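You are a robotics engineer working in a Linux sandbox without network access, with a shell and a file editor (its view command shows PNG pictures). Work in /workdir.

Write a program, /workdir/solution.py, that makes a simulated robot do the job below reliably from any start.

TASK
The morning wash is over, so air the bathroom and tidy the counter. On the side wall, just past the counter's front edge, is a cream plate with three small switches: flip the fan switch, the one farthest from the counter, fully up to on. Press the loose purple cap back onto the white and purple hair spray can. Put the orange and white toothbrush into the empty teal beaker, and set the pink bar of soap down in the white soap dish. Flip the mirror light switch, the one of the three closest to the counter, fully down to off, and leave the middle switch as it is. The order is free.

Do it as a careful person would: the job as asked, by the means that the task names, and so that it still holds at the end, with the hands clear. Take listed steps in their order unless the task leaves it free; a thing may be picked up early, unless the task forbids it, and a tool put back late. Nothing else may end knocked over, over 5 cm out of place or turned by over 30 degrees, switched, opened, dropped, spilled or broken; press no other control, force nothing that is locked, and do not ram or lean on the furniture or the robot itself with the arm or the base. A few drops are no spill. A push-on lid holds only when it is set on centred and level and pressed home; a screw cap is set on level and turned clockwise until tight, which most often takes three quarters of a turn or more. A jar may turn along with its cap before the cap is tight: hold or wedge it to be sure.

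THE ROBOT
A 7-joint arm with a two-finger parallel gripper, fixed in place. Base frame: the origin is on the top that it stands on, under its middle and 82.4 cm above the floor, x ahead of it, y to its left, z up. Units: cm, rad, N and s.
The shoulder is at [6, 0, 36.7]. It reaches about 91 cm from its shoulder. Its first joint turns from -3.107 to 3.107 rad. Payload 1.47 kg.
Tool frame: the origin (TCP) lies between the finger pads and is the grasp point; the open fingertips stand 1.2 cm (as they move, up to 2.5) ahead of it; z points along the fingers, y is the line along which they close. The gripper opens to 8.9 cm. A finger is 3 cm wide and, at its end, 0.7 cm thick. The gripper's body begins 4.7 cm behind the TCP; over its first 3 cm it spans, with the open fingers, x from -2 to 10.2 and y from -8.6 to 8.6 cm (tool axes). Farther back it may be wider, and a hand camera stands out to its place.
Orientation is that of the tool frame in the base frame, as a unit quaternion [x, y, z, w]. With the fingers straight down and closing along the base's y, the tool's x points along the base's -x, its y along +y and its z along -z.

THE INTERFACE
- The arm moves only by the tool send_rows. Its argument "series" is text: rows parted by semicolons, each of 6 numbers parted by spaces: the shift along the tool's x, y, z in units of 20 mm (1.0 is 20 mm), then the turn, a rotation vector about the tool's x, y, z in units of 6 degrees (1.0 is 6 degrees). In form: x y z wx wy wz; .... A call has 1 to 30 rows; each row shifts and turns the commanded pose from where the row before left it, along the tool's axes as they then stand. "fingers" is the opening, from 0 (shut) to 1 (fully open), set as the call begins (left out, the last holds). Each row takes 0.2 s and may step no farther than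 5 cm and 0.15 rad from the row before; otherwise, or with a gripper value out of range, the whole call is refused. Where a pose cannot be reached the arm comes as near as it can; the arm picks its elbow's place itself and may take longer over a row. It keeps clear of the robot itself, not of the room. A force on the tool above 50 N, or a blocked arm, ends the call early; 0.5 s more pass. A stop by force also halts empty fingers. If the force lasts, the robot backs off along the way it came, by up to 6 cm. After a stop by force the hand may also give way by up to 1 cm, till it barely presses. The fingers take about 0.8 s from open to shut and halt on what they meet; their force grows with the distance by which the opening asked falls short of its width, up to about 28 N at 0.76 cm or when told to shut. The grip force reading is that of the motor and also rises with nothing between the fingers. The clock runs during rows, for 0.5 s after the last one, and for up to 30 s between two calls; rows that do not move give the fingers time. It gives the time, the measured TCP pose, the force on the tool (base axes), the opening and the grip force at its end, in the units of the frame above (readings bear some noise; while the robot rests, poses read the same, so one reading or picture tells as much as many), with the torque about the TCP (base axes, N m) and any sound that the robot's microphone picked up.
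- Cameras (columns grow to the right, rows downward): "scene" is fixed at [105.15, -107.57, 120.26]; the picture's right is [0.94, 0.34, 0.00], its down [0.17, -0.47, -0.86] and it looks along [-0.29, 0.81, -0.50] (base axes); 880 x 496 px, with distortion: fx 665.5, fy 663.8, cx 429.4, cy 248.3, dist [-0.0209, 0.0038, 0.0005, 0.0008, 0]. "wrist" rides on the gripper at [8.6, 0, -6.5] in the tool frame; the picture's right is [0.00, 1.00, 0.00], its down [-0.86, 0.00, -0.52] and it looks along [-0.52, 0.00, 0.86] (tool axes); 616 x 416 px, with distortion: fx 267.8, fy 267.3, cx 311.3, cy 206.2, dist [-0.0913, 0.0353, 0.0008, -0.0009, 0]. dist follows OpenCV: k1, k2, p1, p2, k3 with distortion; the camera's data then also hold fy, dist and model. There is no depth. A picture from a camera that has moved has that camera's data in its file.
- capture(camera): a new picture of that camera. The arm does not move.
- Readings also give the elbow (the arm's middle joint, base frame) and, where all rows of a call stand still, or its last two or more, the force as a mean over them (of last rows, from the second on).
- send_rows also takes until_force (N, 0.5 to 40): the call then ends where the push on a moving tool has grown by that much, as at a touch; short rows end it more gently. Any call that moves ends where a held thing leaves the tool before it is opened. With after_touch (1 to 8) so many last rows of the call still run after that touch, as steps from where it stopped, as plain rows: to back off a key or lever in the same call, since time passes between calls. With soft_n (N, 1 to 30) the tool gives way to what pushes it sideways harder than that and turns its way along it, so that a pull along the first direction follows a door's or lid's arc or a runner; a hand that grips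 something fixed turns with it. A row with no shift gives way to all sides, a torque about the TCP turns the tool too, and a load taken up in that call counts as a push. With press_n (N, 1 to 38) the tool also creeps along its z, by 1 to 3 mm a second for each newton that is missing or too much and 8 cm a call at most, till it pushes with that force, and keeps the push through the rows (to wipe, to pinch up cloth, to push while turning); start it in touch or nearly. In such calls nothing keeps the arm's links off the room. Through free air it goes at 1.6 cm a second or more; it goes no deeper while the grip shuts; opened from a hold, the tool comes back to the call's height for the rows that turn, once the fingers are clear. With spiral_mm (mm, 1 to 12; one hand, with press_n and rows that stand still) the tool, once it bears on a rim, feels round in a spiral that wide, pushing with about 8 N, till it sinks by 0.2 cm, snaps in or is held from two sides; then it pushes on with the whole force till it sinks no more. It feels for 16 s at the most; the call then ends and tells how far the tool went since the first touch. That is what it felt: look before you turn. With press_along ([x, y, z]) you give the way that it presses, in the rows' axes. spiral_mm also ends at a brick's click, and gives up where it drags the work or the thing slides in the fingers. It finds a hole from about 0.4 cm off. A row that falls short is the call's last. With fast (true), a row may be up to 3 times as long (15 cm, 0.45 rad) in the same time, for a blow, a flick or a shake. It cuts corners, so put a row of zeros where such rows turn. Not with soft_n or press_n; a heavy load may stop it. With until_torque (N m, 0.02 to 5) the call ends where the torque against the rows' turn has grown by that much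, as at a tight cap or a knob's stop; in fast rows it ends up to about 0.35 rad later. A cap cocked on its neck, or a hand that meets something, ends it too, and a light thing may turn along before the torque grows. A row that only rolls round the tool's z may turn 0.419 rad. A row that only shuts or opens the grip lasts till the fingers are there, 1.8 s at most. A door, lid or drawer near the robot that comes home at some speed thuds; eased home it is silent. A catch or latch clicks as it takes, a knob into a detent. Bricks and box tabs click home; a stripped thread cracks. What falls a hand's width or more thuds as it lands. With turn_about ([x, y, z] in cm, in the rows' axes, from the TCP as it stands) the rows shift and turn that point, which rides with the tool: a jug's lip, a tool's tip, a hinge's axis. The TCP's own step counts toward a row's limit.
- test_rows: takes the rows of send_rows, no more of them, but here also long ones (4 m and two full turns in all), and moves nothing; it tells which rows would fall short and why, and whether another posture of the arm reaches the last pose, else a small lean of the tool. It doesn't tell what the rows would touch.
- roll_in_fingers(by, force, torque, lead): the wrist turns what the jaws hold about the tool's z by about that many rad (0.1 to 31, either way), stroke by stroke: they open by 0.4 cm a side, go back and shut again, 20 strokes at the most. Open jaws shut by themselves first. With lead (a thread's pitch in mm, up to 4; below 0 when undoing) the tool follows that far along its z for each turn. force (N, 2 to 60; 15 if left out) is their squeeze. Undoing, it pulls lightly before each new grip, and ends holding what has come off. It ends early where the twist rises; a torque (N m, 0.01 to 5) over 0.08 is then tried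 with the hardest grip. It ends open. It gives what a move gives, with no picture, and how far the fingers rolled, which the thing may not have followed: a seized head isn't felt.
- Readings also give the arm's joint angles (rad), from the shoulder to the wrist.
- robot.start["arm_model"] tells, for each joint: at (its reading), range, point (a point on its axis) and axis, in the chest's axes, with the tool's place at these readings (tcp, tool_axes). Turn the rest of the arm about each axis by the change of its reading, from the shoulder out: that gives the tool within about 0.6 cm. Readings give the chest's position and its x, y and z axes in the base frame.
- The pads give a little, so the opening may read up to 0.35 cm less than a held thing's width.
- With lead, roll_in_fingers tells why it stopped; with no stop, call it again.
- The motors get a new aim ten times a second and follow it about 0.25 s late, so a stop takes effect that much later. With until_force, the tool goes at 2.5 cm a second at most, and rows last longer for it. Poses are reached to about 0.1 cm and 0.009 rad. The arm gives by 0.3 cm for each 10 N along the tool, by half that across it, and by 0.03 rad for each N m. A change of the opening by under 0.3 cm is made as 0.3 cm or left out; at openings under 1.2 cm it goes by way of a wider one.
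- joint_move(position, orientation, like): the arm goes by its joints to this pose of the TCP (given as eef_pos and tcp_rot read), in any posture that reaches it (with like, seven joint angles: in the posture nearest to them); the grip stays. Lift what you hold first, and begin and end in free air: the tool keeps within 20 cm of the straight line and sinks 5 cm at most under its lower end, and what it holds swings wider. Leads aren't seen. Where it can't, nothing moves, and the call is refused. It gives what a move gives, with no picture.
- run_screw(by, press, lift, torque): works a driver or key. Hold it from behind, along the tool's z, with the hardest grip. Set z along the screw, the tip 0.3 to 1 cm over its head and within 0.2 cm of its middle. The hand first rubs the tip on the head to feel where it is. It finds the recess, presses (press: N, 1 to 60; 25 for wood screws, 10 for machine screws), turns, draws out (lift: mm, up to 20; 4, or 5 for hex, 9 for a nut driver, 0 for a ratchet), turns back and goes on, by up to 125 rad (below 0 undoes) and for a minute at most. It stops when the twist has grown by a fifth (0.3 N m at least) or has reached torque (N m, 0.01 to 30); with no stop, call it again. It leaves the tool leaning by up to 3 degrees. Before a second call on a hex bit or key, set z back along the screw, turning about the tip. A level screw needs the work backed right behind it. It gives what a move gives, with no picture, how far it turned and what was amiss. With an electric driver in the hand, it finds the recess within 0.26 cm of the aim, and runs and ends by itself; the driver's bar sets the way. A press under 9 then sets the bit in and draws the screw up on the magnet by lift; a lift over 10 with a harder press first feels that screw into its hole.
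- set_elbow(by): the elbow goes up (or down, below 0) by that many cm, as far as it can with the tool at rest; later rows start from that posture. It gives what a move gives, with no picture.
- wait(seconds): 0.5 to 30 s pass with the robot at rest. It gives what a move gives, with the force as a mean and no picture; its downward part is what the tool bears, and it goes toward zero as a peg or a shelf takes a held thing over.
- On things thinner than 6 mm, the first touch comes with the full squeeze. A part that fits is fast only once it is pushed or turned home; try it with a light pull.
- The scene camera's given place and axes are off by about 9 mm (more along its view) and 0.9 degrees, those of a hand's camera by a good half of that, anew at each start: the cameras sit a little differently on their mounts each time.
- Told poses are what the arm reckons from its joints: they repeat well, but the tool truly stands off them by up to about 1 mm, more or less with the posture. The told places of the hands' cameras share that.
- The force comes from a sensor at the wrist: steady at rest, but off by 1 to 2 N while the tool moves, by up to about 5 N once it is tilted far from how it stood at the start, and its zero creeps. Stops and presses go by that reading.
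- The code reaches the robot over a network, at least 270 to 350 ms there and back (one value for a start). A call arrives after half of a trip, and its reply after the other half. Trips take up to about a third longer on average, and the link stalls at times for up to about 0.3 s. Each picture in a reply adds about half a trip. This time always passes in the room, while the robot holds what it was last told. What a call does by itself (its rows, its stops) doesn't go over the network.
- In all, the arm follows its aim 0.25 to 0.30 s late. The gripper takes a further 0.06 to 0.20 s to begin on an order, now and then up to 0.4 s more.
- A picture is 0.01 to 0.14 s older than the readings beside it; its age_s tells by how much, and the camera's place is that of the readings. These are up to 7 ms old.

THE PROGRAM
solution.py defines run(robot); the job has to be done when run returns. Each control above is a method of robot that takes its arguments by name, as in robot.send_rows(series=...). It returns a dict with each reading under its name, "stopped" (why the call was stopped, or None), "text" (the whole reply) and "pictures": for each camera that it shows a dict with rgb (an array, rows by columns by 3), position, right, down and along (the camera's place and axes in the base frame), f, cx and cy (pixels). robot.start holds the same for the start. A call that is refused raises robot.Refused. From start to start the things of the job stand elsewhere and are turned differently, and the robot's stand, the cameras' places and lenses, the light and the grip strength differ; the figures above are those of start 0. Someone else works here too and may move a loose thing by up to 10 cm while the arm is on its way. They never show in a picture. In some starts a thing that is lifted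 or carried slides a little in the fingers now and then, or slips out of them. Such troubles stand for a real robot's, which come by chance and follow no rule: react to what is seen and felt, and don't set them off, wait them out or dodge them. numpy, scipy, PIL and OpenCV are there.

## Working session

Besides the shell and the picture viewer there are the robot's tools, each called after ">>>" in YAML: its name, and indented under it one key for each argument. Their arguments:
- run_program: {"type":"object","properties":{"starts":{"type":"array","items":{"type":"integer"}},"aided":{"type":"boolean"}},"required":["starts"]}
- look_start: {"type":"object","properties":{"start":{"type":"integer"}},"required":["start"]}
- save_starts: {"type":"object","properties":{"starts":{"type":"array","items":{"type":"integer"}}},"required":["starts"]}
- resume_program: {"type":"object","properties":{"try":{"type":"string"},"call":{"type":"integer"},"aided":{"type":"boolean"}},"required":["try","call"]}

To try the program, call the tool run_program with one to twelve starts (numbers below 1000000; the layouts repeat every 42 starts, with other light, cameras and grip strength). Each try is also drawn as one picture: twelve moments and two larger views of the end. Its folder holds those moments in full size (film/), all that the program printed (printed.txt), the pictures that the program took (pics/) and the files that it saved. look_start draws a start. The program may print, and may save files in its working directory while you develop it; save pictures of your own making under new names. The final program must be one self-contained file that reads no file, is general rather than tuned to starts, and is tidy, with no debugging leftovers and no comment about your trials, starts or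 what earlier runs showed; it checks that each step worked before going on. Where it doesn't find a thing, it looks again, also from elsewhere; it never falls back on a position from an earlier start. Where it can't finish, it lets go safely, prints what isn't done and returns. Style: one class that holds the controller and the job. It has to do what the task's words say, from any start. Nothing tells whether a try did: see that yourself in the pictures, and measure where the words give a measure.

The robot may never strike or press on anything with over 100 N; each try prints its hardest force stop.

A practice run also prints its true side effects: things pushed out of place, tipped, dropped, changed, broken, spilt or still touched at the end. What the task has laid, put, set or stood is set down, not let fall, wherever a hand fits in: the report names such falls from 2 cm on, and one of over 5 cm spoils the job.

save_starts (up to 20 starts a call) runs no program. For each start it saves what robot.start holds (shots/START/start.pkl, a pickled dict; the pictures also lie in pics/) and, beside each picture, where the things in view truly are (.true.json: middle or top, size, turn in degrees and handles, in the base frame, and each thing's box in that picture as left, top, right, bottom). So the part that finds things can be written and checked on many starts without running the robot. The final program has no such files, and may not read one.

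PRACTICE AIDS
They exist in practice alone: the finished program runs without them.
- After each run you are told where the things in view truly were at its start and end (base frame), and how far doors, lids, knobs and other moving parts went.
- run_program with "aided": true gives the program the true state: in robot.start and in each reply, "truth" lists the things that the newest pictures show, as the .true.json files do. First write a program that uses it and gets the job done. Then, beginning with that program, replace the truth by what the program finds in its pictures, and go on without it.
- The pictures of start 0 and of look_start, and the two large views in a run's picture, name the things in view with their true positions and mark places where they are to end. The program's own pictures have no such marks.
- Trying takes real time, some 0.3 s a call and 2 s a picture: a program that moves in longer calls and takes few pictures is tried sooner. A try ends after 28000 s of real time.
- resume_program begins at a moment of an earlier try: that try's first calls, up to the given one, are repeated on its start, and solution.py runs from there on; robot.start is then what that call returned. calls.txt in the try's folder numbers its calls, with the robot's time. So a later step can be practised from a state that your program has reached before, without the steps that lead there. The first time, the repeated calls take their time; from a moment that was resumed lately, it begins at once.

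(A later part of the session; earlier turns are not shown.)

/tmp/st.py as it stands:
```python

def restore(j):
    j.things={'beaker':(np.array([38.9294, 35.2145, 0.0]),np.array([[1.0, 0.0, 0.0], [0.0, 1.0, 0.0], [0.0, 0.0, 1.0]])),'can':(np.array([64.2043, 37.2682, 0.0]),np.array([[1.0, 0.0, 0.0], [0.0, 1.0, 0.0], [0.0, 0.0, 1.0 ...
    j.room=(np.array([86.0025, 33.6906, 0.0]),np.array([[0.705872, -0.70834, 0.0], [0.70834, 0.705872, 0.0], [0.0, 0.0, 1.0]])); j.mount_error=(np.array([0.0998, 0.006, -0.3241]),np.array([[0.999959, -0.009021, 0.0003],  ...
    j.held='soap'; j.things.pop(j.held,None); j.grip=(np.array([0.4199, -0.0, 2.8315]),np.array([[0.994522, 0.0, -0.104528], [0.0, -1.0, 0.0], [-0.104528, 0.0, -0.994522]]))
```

>>> run_program:
  starts: [3074,57,2055,3132,3137,3139,3140,3141,3143,3144,3145,3146]
  aided: true

```text
start 3074: the program ran to its end; ended at 427 s after 237 calls; force stops 0; side effects: none; picture: runs/053_start3074/film.png
truly, at the start (base frame, cm): fan switch middle [83.4, -36.6, 32.0], turned to -26.0 degrees (shut -26.0, open 26.0); hair spray can middle [77.7, 0.5, 7.7], turned 30.0 degrees; toothbrush middle [51.6, -10.9, 0.8], turned 4.0 degrees; tooth beaker middle [54.2, 0.7, 5.0], turned -116.0 degrees; bar of soap middle [20.4, 5.7, 1.5], turned 13.0 degrees; soap dish middle [27.3, -10.4, 1.2], turned -124.0 degrees; mirror light switch middle [83.4, -27.4, 33.2], turned to 26.0 degrees (shut -26.0, open 26.0); refill cap middle [25.0, 38.5, 18.9], turned -6.0 degrees
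truly, at the end (base frame, cm): fan switch middle [83.4, -36.6, 33.2], turned to 26.0 degrees (shut -26.0, open 26.0); hair spray can middle [77.7, 0.5, 7.7], turned 30.0 degrees; toothbrush middle [56.0, 0.3, 9.0], turned -5.0 degrees; tooth beaker middle [54.2, 0.7, 5.0], turned -116.0 degrees; bar of soap middle [27.4, -10.4, 2.4], turned 57.0 degrees; soap dish middle [27.3, -10.4, 1.2], turned -124.0 degrees; mirror light switch middle [83.4, -27.4, 32.0], turned to -25.9 degrees (shut -26.0, open 26.0); hairbrush middle [38.5, 14.6, 2.0], turned 4.0 degrees; lid middle [77.7, 0.5, 14.4], turned -10.0 degrees; hair dryer middle [37.6, 31.6, 2.6], turned -54.0 degrees; hair dryer cord middle [63.0, 28.5, 1.8]; dryer nozzle middle [28.5, 23.7, 2.8], turned -54.0 degrees; hair dryer switch middle [38.8, 34.6, 2.3], slid to -0.0 (shut 0.0, open 3.0)
truly, parts that move: fan switch turns from -26 (shut) to 26 (open) degrees: -26 at the start, -26 to 26 on the way, 26 at the end; mirror light switch turns from -26 (shut) to 26 (open) degrees: 26 at the start, -25.9 to 26 on the way, -25.9 at the end; hair dryer switch slides from 0 (shut) to 30 (open) mm: -0 at the start, -0 to -0 on the way, -0 at the end; ceiling light switch turns from -26 (shut) to 26 (open) degrees: 26 at the start, 26 to 26 on the way, 26 at the end
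The job is done.

start 57: the program ran to its end; ended at 479 s after 261 calls; force stops 0; side effects: none; picture: runs/053_start57/film.png
truly, at the start (base frame, cm): fan switch middle [33.1, -84.9, 32.0], turned to -26.0 degrees (shut -26.0, open 26.0); hair spray can middle [46.1, -52.4, 7.7], turned -107.0 degrees; toothbrush middle [28.9, -47.6, 0.8], turned -60.0 degrees; tooth beaker middle [61.7, -48.8, 5.0], turned -34.0 degrees; bar of soap middle [8.4, -21.4, 1.5], turned -63.0 degrees; soap dish middle [48.3, -37.0, 1.2], turned -145.0 degrees; mirror light switch middle [39.7, -78.4, 33.2], turned to 26.0 degrees (shut -26.0, open 26.0); refill cap middle [44.9, 9.6, 18.9], turned -51.0 degrees
truly, at the end (base frame, cm): fan switch middle [33.1, -84.9, 33.2], turned to 26.0 degrees (shut -26.0, open 26.0); hair spray can middle [46.1, -52.6, 7.7], turned -107.0 degrees; toothbrush middle [58.7, -55.1, 9.0], turned -81.0 degrees; tooth beaker middle [58.5, -53.2, 5.0], turned -33.0 degrees; bar of soap middle [48.5, -36.9, 2.4], turned 35.0 degrees; soap dish middle [48.3, -37.0, 1.2], turned -145.0 degrees; mirror light switch middle [39.7, -78.4, 32.0], turned to -26.0 degrees (shut -26.0, open 26.0); lid middle [46.1, -52.6, 14.4], turned -74.0 degrees; hair dryer plug middle [72.1, -43.8, 19.6], turned -135.0 degrees; hair dryer cord middle [64.7, -24.4, 1.8]; toothbrush charger plug middle [86.3, -29.6, 19.6], turned -135.0 degrees; hairbrush middle [37.5, -16.9, 2.0], turned -41.0 degrees; top right drawer middle [48.7, -37.5, -15.2], slid to 0.0 (shut 0.0, open 42.0); toothbrush charger cord middle [83.4, -22.8, 7.4]; hair dryer middle [49.0, -4.2, 2.6], turned -99.0 degrees; ceiling light switch middle [36.4, -81.6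, 33.2], turned to 26.0 degrees (shut -26.0, open 26.0)
truly, parts that move: fan switch turns from -26 (shut) to 26 (open) degrees: -26 at the start, -26 to 26 on the way, 26 at the end; mirror light switch turns from -26 (shut) to 26 (open) degrees: 26 at the start, -26 to 26 on the way, -26 at the end; hair dryer switch slides from 0 (shut) to 30 (open) mm: -0 at the start, -0 to -0 on the way, -0 at the end; ceiling light switch turns from -26 (shut) to 26 (open) degrees: 26 at the start, 26 to 26 on the way, 26 at the end; top right drawer slides from 0 (shut) to 420 (open) mm: 0 at the start, 0 to 0 on the way, 0 at the end; right cupboard door turns from 0 (shut) to 105 (open) degrees: 0 at the start, 0 to 0 on the way, 0 at the end; middle right drawer slides from 0 (shut) to 420 (open) mm: 0 at the start, 0 to 0 on the way, 0 at the end
267 SETBACK the beaker is no longer where it was
The job is done.

start 2055: the program ran to its end; ended at 496 s after 273 calls; force stops 0; side effects: none; picture: runs/053_start2055/film.png
truly, at the start (base frame, cm): fan switch middle [29.6, -88.4, 32.0], turned to -26.0 degrees (shut -26.0, open 26.0); hair spray can middle [38.8, -63.6, 7.7], turned -104.0 degrees; toothbrush middle [36.1, -46.4, 0.8], turned -82.0 degrees; tooth beaker middle [51.8, -59.4, 5.0], turned 111.0 degrees; bar of soap middle [9.5, -18.0, 1.5], turned -103.0 degrees; soap dish middle [20.0, -26.6, 1.2], turned -160.0 degrees; mirror light switch middle [36.1, -81.9, 33.2], turned to 26.0 degrees (shut -26.0, open 26.0); refill cap middle [41.4, 6.0, 18.9], turned -51.0 degrees
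truly, at the end (base frame, cm): fan switch middle [29.6, -88.4, 33.2], turned to 26.0 degrees (shut -26.0, open 26.0); hair spray can middle [38.7, -63.7, 7.7], turned -104.0 degrees; toothbrush middle [53.6, -59.7, 9.0], turned -21.0 degrees; tooth beaker middle [51.8, -59.4, 5.0], turned 111.0 degrees; bar of soap middle [20.0, -26.7, 2.5], turned -161.0 degrees; soap dish middle [20.0, -26.6, 1.2], turned -160.0 degrees; mirror light switch middle [36.1, -81.9, 32.0], turned to -26.0 degrees (shut -26.0, open 26.0); lid middle [38.7, -63.7, 14.4], turned -84.0 degrees; ceiling light switch middle [32.9, -85.1, 33.2], turned to 26.0 degrees (shut -26.0, open 26.0); hair dryer cord middle [61.2, -27.9, 1.8]; hairbrush middle [34.0, -20.4, 2.0], turned -41.0 degrees; top right drawer middle [45.2, -41.0, -15.2], slid to 0.0 (shut 0.0, open 42.0); toothbrush charger plug middle [82.7, -33.2, 19.6], turned -135.0 degrees
truly, parts that move: fan switch turns from -26 (shut) to 26 (open) degrees: -26 at the start, -26 to 26 on the way, 26 at the end; mirror light switch turns from -26 (shut) to 26 (open) degrees: 26 at the start, -26 to 26 on the way, -26 at the end; hair dryer switch slides from 0 (shut) to 30 (open) mm: -0 at the start, -0 to -0 on the way, -0 at the end; ceiling light switch turns from -26 (shut) to 26 (open) degrees: 26 at the start, 26 to 26 on the way, 26 at the end; top right drawer slides from 0 (shut) to 420 (open) mm: 0 at the start, 0 to 0 on the way, 0 at the end; right cupboard door turns from 0 (shut) to 105 (open) degrees: 0 at the start, 0 to 0 on the way, 0 at the end; middle right drawer slides from 0 (shut) to 420 (open) mm: 0 at the start, 0 to 0 on the way, 0 at the end
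The job is done.

start 3132: the program ran to its end; ended at 438 s after 236 calls; force stops 0; side effects: none; picture: runs/053_start3132/film.png
truly, at the start (base frame, cm): fan switch middle [84.9, 33.1, 32.0], turned to -26.0 degrees (shut -26.0, open 26.0); hair spray can middle [45.7, 40.6, 7.7], turned 17.0 degrees; toothbrush middle [58.2, 40.2, 0.8], turned 64.0 degrees; tooth beaker middle [37.8, 47.4, 5.0], turned 79.0 degrees; bar of soap middle [38.0, 21.7, 1.5], turned 99.0 degrees; soap dish middle [25.5, 31.1, 1.2], turned 45.0 degrees; mirror light switch middle [78.4, 39.6, 33.2], turned to 26.0 degrees (shut -26.0, open 26.0)
truly, at the end (base frame, cm): fan switch middle [84.9, 33.1, 33.2], turned to 26.0 degrees (shut -26.0, open 26.0); hair spray can middle [45.7, 40.6, 7.7], turned 17.0 degrees; toothbrush middle [37.5, 44.8, 8.5], turned -100.0 degrees; tooth beaker middle [37.8, 47.4, 5.0], turned 80.0 degrees; bar of soap middle [25.6, 31.4, 2.4], turned 45.0 degrees; soap dish middle [25.4, 31.1, 1.2], turned 45.0 degrees; mirror light switch middle [78.4, 39.6, 32.0], turned to -26.0 degrees (shut -26.0, open 26.0); lid middle [45.7, 40.6, 14.4], turned -14.0 degrees; hairbrush middle [16.9, 37.5, 2.0], turned 49.0 degrees; hair dryer plug middle [43.8, 72.1, 19.6], turned -45.0 degrees; hair dryer middle [4.2, 49.0, 2.6], turned -9.0 degrees; hair dryer cord middle [24.4, 64.7, 1.8]; dryer nozzle middle [3.4, 36.9, 2.8], turned -9.0 degrees; hair dryer switch middle [3.0, 51.9, 2.3], slid to -0.0 (shut 0.0, open 3.0)
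truly, parts that move: fan switch turns from -26 (shut) to 26 (open) degrees: -26 at the start, -26 to 26 on the way, 26 at the end; mirror light switch turns from -26 (shut) to 26 (open) degrees: 26 at the start, -26 to 26 on the way, -26 at the end; ceiling light switch turns from -26 (shut) to 26 (open) degrees: 26 at the start, 26 to 26 on the way, 26 at the end; hair dryer switch slides from 0 (shut) to 30 (open) mm: -0 at the start, -0 to -0 on the way, -0 at the end; toothbrush button slides from 0 (shut) to 2 (open) mm: -0 at the start, -0 to -0 on the way, -0 at the end
The job is done.

start 3137: the program ran to its end; ended at 519 s after 292 calls; force stops 0; side effects: none; picture: runs/053_start3137/film.png
truly, at the start (base frame, cm): fan switch middle [73.4, -46.6, 32.0], turned to -26.0 degrees (shut -26.0, open 26.0); hair spray can middle [60.0, -18.3, 7.7], turned 29.0 degrees; toothbrush middle [51.6, -15.3, 0.8], turned 79.0 degrees; tooth beaker middle [43.1, -10.7, 5.0], turned 81.0 degrees; bar of soap middle [1.8, -19.9, 1.5], turned 112.0 degrees; soap dish middle [26.3, -20.2, 1.2], turned 178.0 degrees; mirror light switch middle [73.4, -37.4, 33.2], turned to 26.0 degrees (shut -26.0, open 26.0)
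truly, at the end (base frame, cm): fan switch middle [73.4, -46.6, 33.2], turned to 26.0 degrees (shut -26.0, open 26.0); hair spray can middle [59.9, -18.5, 7.7], turned 29.0 degrees; toothbrush middle [41.7, -9.5, 9.0], turned 140.0 degrees; tooth beaker middle [43.1, -10.7, 5.0], turned 81.0 degrees; bar of soap middle [26.4, -20.3, 2.4], turned 177.0 degrees; soap dish middle [26.3, -20.2, 1.2], turned 178.0 degrees; mirror light switch middle [73.4, -37.4, 32.0], turned to -26.0 degrees (shut -26.0, open 26.0); lid middle [59.9, -18.5, 14.4], turned -9.0 degrees; hairbrush middle [28.5, 4.6, 2.0], turned 4.0 degrees; hair dryer middle [27.6, 21.6, 2.6], turned -54.0 degrees; hair dryer plug middle [72.0, 10.0, 19.6], turned -90.0 degrees; hair dryer cord middle [53.0, 18.5, 1.8]; dryer nozzle middle [18.5, 13.7, 2.8], turned -54.0 degrees; top right drawer middle [51.0, -2.1, -15.2], slid to 0.0 (shut 0.0, open 42.0); hair dryer switch middle [28.8, 24.6, 2.3], slid to -0.0 (shut 0.0, open 3.0)
truly, parts that move: fan switch turns from -26 (shut) to 26 (open) degrees: -26 at the start, -26 to 26 on the way, 26 at the end; mirror light switch turns from -26 (shut) to 26 (open) degrees: 26 at the start, -26 to 26 on the way, -26 at the end; ceiling light switch turns from -26 (shut) to 26 (open) degrees: 26 at the start, 26 to 26 on the way, 26 at the end; hair dryer switch slides from 0 (shut) to 30 (open) mm: -0 at the start, -0 to -0 on the way, -0 at the end; toothbrush button slides from 0 (shut) to 2 (open) mm: -0 at the start, -0 to -0 on the way, -0 at the end; top right drawer slides from 0 (shut) to 420 (open) mm: 0 at the start, 0 to 0 on the way, 0 at the end; right cupboard door turns from 0 (shut) to 105 (open) degrees: 0 at the start, 0 to 0 on the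 way, 0 at the end; left cupboard door turns from 0 (shut) to 105 (open) degrees: 0 at the start, 0 to 0 on the way, 0 at the end
165 SETBACK the soap is no longer where it was
The job is done.

start 3139: the program ran to its end; ended at 468 s after 244 calls; force stops 0; side effects: none; picture: runs/053_start3139/film.png
truly, at the start (base frame, cm): fan switch middle [93.4, -36.6, 32.0], turned to -26.0 degrees (shut -26.0, open 26.0); hair spray can middle [66.3, 7.0, 7.7], turned 58.0 degrees; toothbrush middle [54.6, -4.6, 0.8], turned -160.0 degrees; tooth beaker middle [89.0, -3.6, 5.0], turned -87.0 degrees; bar of soap middle [21.7, -10.7, 1.5], turned -38.0 degrees; soap dish middle [28.7, 10.9, 1.2], turned 87.0 degrees; mirror light switch middle [93.4, -27.4, 33.2], turned to 26.0 degrees (shut -26.0, open 26.0)
truly, at the end (base frame, cm): fan switch middle [93.4, -36.6, 33.2], turned to 25.4 degrees (shut -26.0, open 26.0); hair spray can middle [66.2, 7.0, 7.7], turned 58.0 degrees; toothbrush middle [90.5, -4.6, 9.0], turned -38.0 degrees; tooth beaker middle [89.0, -3.6, 5.0], turned -86.0 degrees; bar of soap middle [28.7, 11.1, 2.4], turned 87.0 degrees; soap dish middle [28.7, 10.9, 1.2], turned 87.0 degrees; mirror light switch middle [93.4, -27.4, 32.0], turned to -26.0 degrees (shut -26.0, open 26.0); lid middle [66.2, 7.0, 14.4], turned 0.0 degrees; hair dryer plug middle [92.0, 20.0, 19.6], turned -90.0 degrees; ceiling light switch middle [93.4, -32.0, 33.2], turned to 26.0 degrees (shut -26.0, open 26.0); hair dryer cord middle [73.0, 28.5, 1.8]; hairbrush middle [48.5, 14.6, 2.0], turned 4.0 degrees; top right drawer middle [70.9, 7.9, -15.2], slid to 0.0 (shut 0.0, open 42.0)
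truly, parts that move: fan switch turns from -26 (shut) to 26 (open) degrees: -26 at the start, -26 to 26 on the way, 25.4 at the end; mirror light switch turns from -26 (shut) to 26 (open) degrees: 26 at the start, -26 to 26 on the way, -26 at the end; hair dryer switch slides from 0 (shut) to 30 (open) mm: -0 at the start, -0 to -0 on the way, -0 at the end; ceiling light switch turns from -26 (shut) to 26 (open) degrees: 26 at the start, 26 to 26 on the way, 26 at the end; top right drawer slides from 0 (shut) to 420 (open) mm: 0 at the start, 0 to 0 on the way, 0 at the end; right cupboard door turns from 0 (shut) to 105 (open) degrees: 0 at the start, 0 to 0 on the way, 0 at the end; left cupboard door turns from 0 (shut) to 105 (open) degrees: 0 at the start, 0 to 0 on the way, 0 at the end; shampoo bottle flip lid turns from 0 (shut) to 150 (open) degrees: -0 at the start, -0 to -0 on the way, -0 at the end
The job is done.

start 3140: the program ran to its end; ended at 601 s after 337 calls; force stops 0; side effects: none; picture: runs/053_start3140/film.png
truly, at the start (base frame, cm): fan switch middle [84.9, 33.1, 32.0], turned to -26.0 degrees (shut -26.0, open 26.0); hair spray can middle [59.2, 52.2, 7.7], turned -145.0 degrees; toothbrush middle [50.0, 33.9, 0.8], turned -145.0 degrees; tooth beaker middle [39.5, 48.6, 5.0], turned -141.0 degrees; bar of soap middle [20.4, 7.1, 1.5], turned 120.0 degrees; soap dish middle [27.2, 23.0, 1.2], turned -53.0 degrees; mirror light switch middle [78.4, 39.6, 33.2], turned to 26.0 degrees (shut -26.0, open 26.0)
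truly, at the end (base frame, cm): fan switch middle [84.9, 33.1, 33.2], turned to 26.0 degrees (shut -26.0, open 26.0); hair spray can middle [58.9, 52.0, 7.7], turned -145.0 degrees; toothbrush middle [37.8, 49.1, 9.0], turned 164.0 degrees; tooth beaker middle [39.5, 48.6, 5.0], turned -141.0 degrees; bar of soap middle [27.1, 23.1, 2.4], turned 127.0 degrees; soap dish middle [27.2, 23.0, 1.2], turned -53.0 degrees; mirror light switch middle [78.4, 39.6, 32.0], turned to -25.9 degrees (shut -26.0, open 26.0); lid middle [58.9, 52.0, 14.4], turned 167.0 degrees; hairbrush middle [16.9, 37.5, 2.0], turned 49.0 degrees; hair dryer plug middle [43.8, 72.1, 19.6], turned -45.0 degrees; hair dryer cord middle [24.4, 64.7, 1.8]; hair dryer middle [4.2, 49.0, 2.6], turned -9.0 degrees; dryer nozzle middle [3.4, 36.9, 2.8], turned -9.0 degrees; top right drawer middle [37.5, 48.7, -15.2], slid to 0.0 (shut 0.0, open 42.0); hair dryer switch middle [3.0, 51.9, 2.3], slid to -0.0 (shut 0.0, open 3.0); toothbrush charger plug middle [29.7, 86.2, 19.6], turned -45.0 degrees
truly, parts that move: fan switch turns from -26 (shut) to 26 (open) degrees: -26 at the start, -26 to 26 on the way, 26 at the end; mirror light switch turns from -26 (shut) to 26 (open) degrees: 26 at the start, -25.9 to 26 on the way, -25.9 at the end; ceiling light switch turns from -26 (shut) to 26 (open) degrees: 26 at the start, 26 to 26 on the way, 26 at the end; top right drawer slides from 0 (shut) to 420 (open) mm: 0 at the start, 0 to 0 on the way, 0 at the end; right cupboard door turns from 0 (shut) to 105 (open) degrees: 0 at the start, 0 to 0 on the way, 0 at the end; hair dryer switch slides from 0 (shut) to 30 (open) mm: -0 at the start, -0 to -0 on the way, -0 at the end; middle right drawer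 slides from 0 (shut) to 420 (open) mm: 0 at the start, 0 to 0 on the way, 0 at the end
451 SETBACK the brush is no longer where it was
500 again the brush slipped out of the fingers
500 SETBACK the brush slipped out of the fingers
The job is done.

start 3141: the program ran to its end; ended at 415 s after 233 calls; force stops 0; side effects: none; picture: runs/053_start3141/film.png
truly, at the start (base frame, cm): fan switch middle [92.0, 40.2, 32.0], turned to -26.0 degrees (shut -26.0, open 26.0); hair spray can middle [67.9, 51.6, 7.7], turned 99.0 degrees; toothbrush middle [48.7, 29.7, 0.8], turned 56.0 degrees; tooth beaker middle [41.0, 43.9, 5.0], turned -125.0 degrees; bar of soap middle [33.5, 36.3, 1.5], turned 89.0 degrees; soap dish middle [22.2, 18.7, 1.2], turned -169.0 degrees; mirror light switch middle [85.5, 46.7, 33.2], turned to 26.0 degrees (shut -26.0, open 26.0)
truly, at the end (base frame, cm): fan switch middle [92.0, 40.2, 33.2], turned to 25.5 degrees (shut -26.0, open 26.0); hair spray can middle [68.0, 51.5, 7.7], turned 99.0 degrees; toothbrush middle [42.2, 45.3, 9.0], turned 60.0 degrees; tooth beaker middle [40.9, 43.9, 5.0], turned -125.0 degrees; bar of soap middle [22.3, 18.8, 2.4], turned -168.0 degrees; soap dish middle [22.2, 18.7, 1.2], turned -169.0 degrees; mirror light switch middle [85.5, 46.7, 32.0], turned to -26.0 degrees (shut -26.0, open 26.0); hairbrush middle [24.0, 44.6, 2.0], turned 49.0 degrees; lid middle [68.0, 51.5, 14.4], turned 34.0 degrees; hair dryer middle [11.3, 56.0, 2.6], turned -9.0 degrees; dryer nozzle middle [10.4, 44.0, 2.8], turned -9.0 degrees; hair dryer cord middle [31.5, 71.8, 1.8]; hair dryer switch middle [10.1, 59.0, 2.3], slid to -0.0 (shut 0.0, open 3.0); hair dryer plug middle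 [50.9, 79.2, 19.6], turned -45.0 degrees; top right drawer middle [44.6, 55.8, -15.2], slid to 0.0 (shut 0.0, open 42.0)
truly, parts that move: fan switch turns from -26 (shut) to 26 (open) degrees: -26 at the start, -26 to 26 on the way, 25.5 at the end; mirror light switch turns from -26 (shut) to 26 (open) degrees: 26 at the start, -26 to 26 on the way, -26 at the end; hair dryer switch slides from 0 (shut) to 30 (open) mm: -0 at the start, -0 to -0 on the way, -0 at the end; ceiling light switch turns from -26 (shut) to 26 (open) degrees: 26 at the start, 26 to 26 on the way, 26 at the end; top right drawer slides from 0 (shut) to 420 (open) mm: 0 at the start, 0 to 0 on the way, 0 at the end; middle right drawer slides from 0 (shut) to 420 (open) mm: 0 at the start, 0 to 0 on the way, 0 at the end
The job is done.

start 3143: the program ran to its end; ended at 428 s after 238 calls; force stops 0; side effects: none; picture: runs/053_start3143/film.png
truly, at the start (base frame, cm): fan switch middle [88.4, 29.6, 32.0], turned to -26.0 degrees (shut -26.0, open 26.0); hair spray can middle [40.9, 32.8, 7.7], turned -167.0 degrees; toothbrush middle [32.2, 10.7, 0.8], turned 92.0 degrees; tooth beaker middle [45.1, 41.9, 5.0], turned 45.0 degrees; bar of soap middle [22.6, -0.2, 1.5], turned -52.0 degrees; soap dish middle [29.0, 27.6, 1.2], turned 45.0 degrees; mirror light switch middle [81.9, 36.1, 33.2], turned to 26.0 degrees (shut -26.0, open 26.0)
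truly, at the end (base frame, cm): fan switch middle [88.4, 29.6, 33.2], turned to 26.0 degrees (shut -26.0, open 26.0); hair spray can middle [40.8, 32.6, 7.7], turned -167.0 degrees; toothbrush middle [46.0, 40.4, 9.0], turned -57.0 degrees; tooth beaker middle [45.0, 41.9, 5.0], turned 46.0 degrees; bar of soap middle [28.9, 27.6, 2.4], turned -135.0 degrees; soap dish middle [29.0, 27.6, 1.2], turned 45.0 degrees; mirror light switch middle [81.9, 36.1, 32.0], turned to -26.0 degrees (shut -26.0, open 26.0); lid middle [40.8, 32.6, 14.4], turned 56.0 degrees; hairbrush middle [20.4, 34.0, 2.0], turned 49.0 degrees; hair dryer plug middle [47.4, 68.6, 19.6], turned -45.0 degrees; hair dryer cord middle [27.9, 61.2, 1.8]; hair dryer middle [7.8, 45.4, 2.6], turned -9.0 degrees; ceiling light switch middle [85.2, 32.8, 33.2], turned to 26.0 degrees (shut -26.0, open 26.0); top right drawer middle [41.0, 45.2, -15.2], slid to 0.0 (shut 0.0, open 42.0); dryer nozzle middle [6.9, 33.4, 2.8], turned -9.0 degrees
truly, parts that move: fan switch turns from -26 (shut) to 26 (open) degrees: -26 at the start, -26 to 26 on the way, 26 at the end; mirror light switch turns from -26 (shut) to 26 (open) degrees: 26 at the start, -26 to 26 on the way, -26 at the end; hair dryer switch slides from 0 (shut) to 30 (open) mm: -0 at the start, -0 to -0 on the way, -0 at the end; ceiling light switch turns from -26 (shut) to 26 (open) degrees: 26 at the start, 26 to 26 on the way, 26 at the end; top right drawer slides from 0 (shut) to 420 (open) mm: 0 at the start, 0 to 0 on the way, 0 at the end; right cupboard door turns from 0 (shut) to 105 (open) degrees: 0 at the start, 0 to 0 on the way, 0 at the end; middle right drawer slides from 0 (shut) to 420 (open) mm: 0 at the start, 0 to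 0 on the way, 0 at the end
The job is done.

start 3144: the program ran to its end; ended at 615 s after 324 calls; force stops 0; side effects: none; picture: runs/053_start3144/film.png
truly, at the start (base frame, cm): fan switch middle [93.4, -36.6, 32.0], turned to -26.0 degrees (shut -26.0, open 26.0); hair spray can middle [86.7, -10.5, 7.7], turned -32.0 degrees; toothbrush middle [68.3, -9.6, 0.8], turned 18.0 degrees; tooth beaker middle [70.0, 4.0, 5.0], turned -134.0 degrees; bar of soap middle [25.2, -4.2, 1.5], turned -153.0 degrees; soap dish middle [42.8, -2.9, 1.2], turned 50.0 degrees; mirror light switch middle [93.4, -27.4, 33.2], turned to 26.0 degrees (shut -26.0, open 26.0)
truly, at the end (base frame, cm): fan switch middle [93.4, -36.6, 33.2], turned to 26.0 degrees (shut -26.0, open 26.0); hair spray can middle [86.7, -10.6, 7.7], turned -32.0 degrees; toothbrush middle [71.7, 4.6, 9.0], turned 21.0 degrees; tooth beaker middle [70.0, 4.0, 5.0], turned -134.0 degrees; bar of soap middle [43.0, -2.7, 2.4], turned -130.0 degrees; soap dish middle [42.8, -2.9, 1.2], turned 50.0 degrees; mirror light switch middle [93.4, -27.4, 32.0], turned to -26.0 degrees (shut -26.0, open 26.0); lid middle [86.7, -10.6, 14.4], turned 0.0 degrees; hairbrush middle [48.5, 14.6, 2.0], turned 4.0 degrees; hair dryer plug middle [92.0, 20.0, 19.6], turned -90.0 degrees; hair dryer cord middle [73.0, 28.5, 1.8]; hair dryer middle [47.6, 31.6, 2.6], turned -54.0 degrees; dryer nozzle middle [38.5, 23.7, 2.8], turned -54.0 degrees; top right drawer middle [70.9, 7.9, -15.2], slid to 0.0 (shut 0.0, open 42.0); hair dryer switch middle [48.8, 34.6, 2.3], slid to -0.0 (shut 0.0, open 3.0)
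truly, parts that move: fan switch turns from -26 (shut) to 26 (open) degrees: -26 at the start, -26 to 26 on the way, 26 at the end; mirror light switch turns from -26 (shut) to 26 (open) degrees: 26 at the start, -26 to 26 on the way, -26 at the end; hair dryer switch slides from 0 (shut) to 30 (open) mm: -0 at the start, -0 to -0 on the way, -0 at the end; ceiling light switch turns from -26 (shut) to 26 (open) degrees: 26 at the start, 26 to 26 on the way, 26 at the end; top right drawer slides from 0 (shut) to 420 (open) mm: 0 at the start, 0 to 0 on the way, 0 at the end; right cupboard door turns from 0 (shut) to 105 (open) degrees: 0 at the start, 0 to 0 on the way, 0 at the end; middle right drawer slides from 0 (shut) to 420 (open) mm: 0 at the start, 0 to 0 on the way, 0 at the end
The job is done.

start 3145: the program ran to its end; ended at 619 s after 355 calls; force stops 0; side effects: none; picture: runs/053_start3145/film.png
truly, at the start (base frame, cm): fan switch middle [92.0, 40.2, 32.0], turned to -26.0 degrees (shut -26.0, open 26.0); hair spray can middle [63.6, 58.5, 7.7], turned 8.0 degrees; toothbrush middle [65.1, 45.3, 0.8], turned -132.0 degrees; tooth beaker middle [43.3, 56.0, 5.0], turned 104.0 degrees; bar of soap middle [24.5, 14.6, 1.5], turned 72.0 degrees; soap dish middle [32.5, 38.2, 1.2], turned 45.0 degrees; mirror light switch middle [85.5, 46.7, 33.2], turned to 26.0 degrees (shut -26.0, open 26.0)
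truly, at the end (base frame, cm): fan switch middle [92.0, 40.2, 33.2], turned to 25.8 degrees (shut -26.0, open 26.0); hair spray can middle [63.6, 58.4, 7.7], turned 8.0 degrees; toothbrush middle [41.9, 57.2, 9.0], turned 142.0 degrees; tooth beaker middle [43.3, 56.0, 5.0], turned 104.0 degrees; bar of soap middle [32.8, 38.1, 2.5], turned 44.0 degrees; soap dish middle [32.6, 38.2, 1.2], turned 45.0 degrees; mirror light switch middle [85.5, 46.7, 32.0], turned to -26.0 degrees (shut -26.0, open 26.0); hairbrush middle [24.0, 44.6, 2.0], turned 49.0 degrees; lid middle [63.6, 58.4, 14.4], turned 15.0 degrees; hair dryer cord middle [31.5, 71.8, 1.8]; hair dryer middle [11.3, 56.0, 2.6], turned -9.0 degrees; hair dryer plug middle [50.9, 79.2, 19.6], turned -45.0 degrees; dryer nozzle middle [10.4, 44.0, 2.8], turned -9.0 degrees; toothbrush charger cord middle [30.0, 90.5, 7.4]; electric toothbrush middle [17.7, 87.0, 9.5], turned 45.0 degrees; toothbrush middle [3.3, 73.2, 9.8], turned -91.0 degrees
truly, parts that move: fan switch turns from -26 (shut) to 26 (open) degrees: -26 at the start, -26 to 26 on the way, 25.8 at the end; mirror light switch turns from -26 (shut) to 26 (open) degrees: 26 at the start, -26 to 26 on the way, -26 at the end; ceiling light switch turns from -26 (shut) to 26 (open) degrees: 26 at the start, 26 to 26 on the way, 26 at the end; hair dryer switch slides from 0 (shut) to 30 (open) mm: -0 at the start, -0 to -0 on the way, -0 at the end; top right drawer slides from 0 (shut) to 420 (open) mm: 0 at the start, 0 to 0 on the way, 0 at the end; toothbrush button slides from 0 (shut) to 2 (open) mm: -0 at the start, -0 to -0 on the way, -0 at the end
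192 again the soap slipped out of the fingers
192 SETBACK the soap slipped out of the fingers
232 again the soap slipped out of the fingers
The job is done.

start 3146: the program ran to its end; ended at 426 s after 236 calls; force stops 0; side effects: none; picture: runs/053_start3146/film.png
truly, at the start (base frame, cm): fan switch middle [93.4, -36.6, 32.0], turned to -26.0 degrees (shut -26.0, open 26.0); hair spray can middle [70.0, -0.9, 7.7], turned -2.0 degrees; toothbrush middle [61.7, -11.1, 0.8], turned 155.0 degrees; tooth beaker middle [60.7, 3.5, 5.0], turned -44.0 degrees; bar of soap middle [27.6, -6.2, 1.5], turned 123.0 degrees; soap dish middle [43.1, -8.0, 1.2], turned -69.0 degrees; mirror light switch middle [93.4, -27.4, 33.2], turned to 26.0 degrees (shut -26.0, open 26.0)
truly, at the end (base frame, cm): fan switch middle [93.4, -36.6, 33.2], turned to 25.4 degrees (shut -26.0, open 26.0); hair spray can middle [70.2, -0.9, 7.7], turned -2.0 degrees; toothbrush middle [60.7, 1.7, 9.0], turned -95.0 degrees; tooth beaker middle [60.7, 3.5, 5.0], turned -44.0 degrees; bar of soap middle [43.1, -8.1, 2.4], turned 111.0 degrees; soap dish middle [43.1, -8.0, 1.2], turned -69.0 degrees; mirror light switch middle [93.4, -27.4, 32.0], turned to -26.0 degrees (shut -26.0, open 26.0); lid middle [70.2, -0.9, 14.4], turned 0.0 degrees; hairbrush middle [48.5, 14.6, 2.0], turned 4.0 degrees; hair dryer middle [47.6, 31.6, 2.6], turned -54.0 degrees; dryer nozzle middle [38.5, 23.7, 2.8], turned -54.0 degrees; hair dryer plug middle [92.0, 20.0, 19.6], turned -90.0 degrees; hair dryer cord middle [73.0, 28.5, 1.8]; hair dryer switch middle [48.8, 34.6, 2.3], slid to -0.0 (shut 0.0, open 3.0); top right drawer middle [70.9, 7.9, -15.2], slid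 to 0.0 (shut 0.0, open 42.0); refill cap middle [35.0, 38.5, 18.9], turned -6.0 degrees
truly, parts that move: fan switch turns from -26 (shut) to 26 (open) degrees: -26 at the start, -26 to 25.8 on the way, 25.4 at the end; mirror light switch turns from -26 (shut) to 26 (open) degrees: 26 at the start, -26 to 26 on the way, -26 at the end; hair dryer switch slides from 0 (shut) to 30 (open) mm: -0 at the start, -0 to -0 on the way, -0 at the end; ceiling light switch turns from -26 (shut) to 26 (open) degrees: 26 at the start, 26 to 26 on the way, 26 at the end; top right drawer slides from 0 (shut) to 420 (open) mm: 0 at the start, 0 to 0 on the way, 0 at the end; right cupboard door turns from 0 (shut) to 105 (open) degrees: 0 at the start, 0 to 0 on the way, 0 at the end; middle right drawer slides from 0 (shut) to 420 (open) mm: 0 at the start, 0 to 0 on the way, 0 at the end
The job is done.
```

```bash
cd /workdir; rm -rf old/src_053; cp -r src old/src_053; python3 dev/st.py 053 | cut -c1-260
```

```text
2055 push:soap; 211 MOVED soap 4@23; 211 TILT soap 11
3137 165 MOVED soap 8@5; 165 soap gone; push:soap; 236 MOVED soap 5@26
3140 lay_down:soap; 451 MOVED brush 7@8; 451 brush gone; 500 brush slip; refused1
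3144 lay_down:cap
3145 192 soap slip; 328 TILT soap 11; lay_down:cap; 618 MOVED brush 42@16
57 267 MOVED beaker 5@11; 267 beaker gone; rim1.59
brush tilt n13: 61.00(3137) 61.00 .. 62.00 .. 81.00 119.00(3132) | cost n47: 0.00(3137) 0.01 .. 0.50 .. 5.46 5.81(3137) | down cap n2: 0.01(3145) 0.02 .. 0.02 .. 0.01 0.02(3144) | down soap n1: 0.06(3140) 0.06 .. 0.06 .. 0.06 0.06(3140) | err beaker n12: 0.01(
```

```bash
cd /workdir && python3 dev/strip.py solution.py && cat src/a_base.py src/b_see.py src/c_arm.py src/c2_look.py src/d_plan.py src/e_job.py > /tmp/all.py; diff /tmp/all.py solution.py | grep '^>' ; python3 -m pyflakes solution.py 2>&1 | head; grep -n "note\|truth\|open(\|pickle\|print(" solution.py; grep -n -B6 -A8 "no view\|except Setback:" solution.py | sed -n 1,60p
```

```text
1463 lines; long: []
>             if max(sample(tint(view, "orange") * view.clear, project(view, mouth)[0]).mean() for view in views) > 0.02:
>         if (off < -BEAKER_FLOOR or teal[:, middle - 25:middle + 25].sum() < 200) and not self.false_alarms["beaker"]:
>         closed = sum(end * (end_shade(view, middle, end * R[:, 2]) - divide) for view in views for end in (1, -1)
>             except Setback:
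>         elif abs(self.touch_down(compose(start, hold))) > 0.6:
>             if self.rest(1.5)[2] - load > 0.15:
>         if self.touch_down(self.tool_for(goal)) > 2.5:
>             except Setback:
>         if not -0.6 < off < sag + 0.95:
>             self.cap_locked = load - self.rest(1.5)[2] > 0.55
>                 trouble = str(setback)
python3.13: No module named pyflakes
1458:        print("\n".join(report) or "The job is done.")
855-        if not missed:
856-            self.last_seen[name] = self.things[name][0] * FLAT
857-        last = self.last_seen.get(name, sweep[0])
858-        for spot in [last, *sorted(sweep, key=lambda spot: np.linalg.norm(spot - last)), last]:
859-            try:
860-                self.go_over(spot)
861:            except Setback:
862-                continue
863-            if self.recognise(name, [self.look()]):
864-                self.false_alarms[name] += missed and np.linalg.norm(self.things[name][0] - last) < 0.7
865-                return True
866-        return False
867-
868-    def find_missing(self):
869-        """Look for every thing whose place isn't known, other than those already sought in vain."""
--
1258-    def put_home(self, name, start, hold):
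1259-        self.take(name, start, hold)
1260-        for tries_left in (2, 1, 0):
1261-            try:
1262-                load = self.bring_home(name)
1263-                break
1264:            except Setback:
1265-                if self.held and tries_left and self.find(HOME[name]):
1266-                    self.find_missing()
1267-                if not self.held or not tries_left or HOME[name] not in self.things:
1268-                    raise
1269-        if name == "cap":
1270-            self.press_cap(load)
1271-        if name == "soap":
1272-            self.leave_in_dish(load)
```

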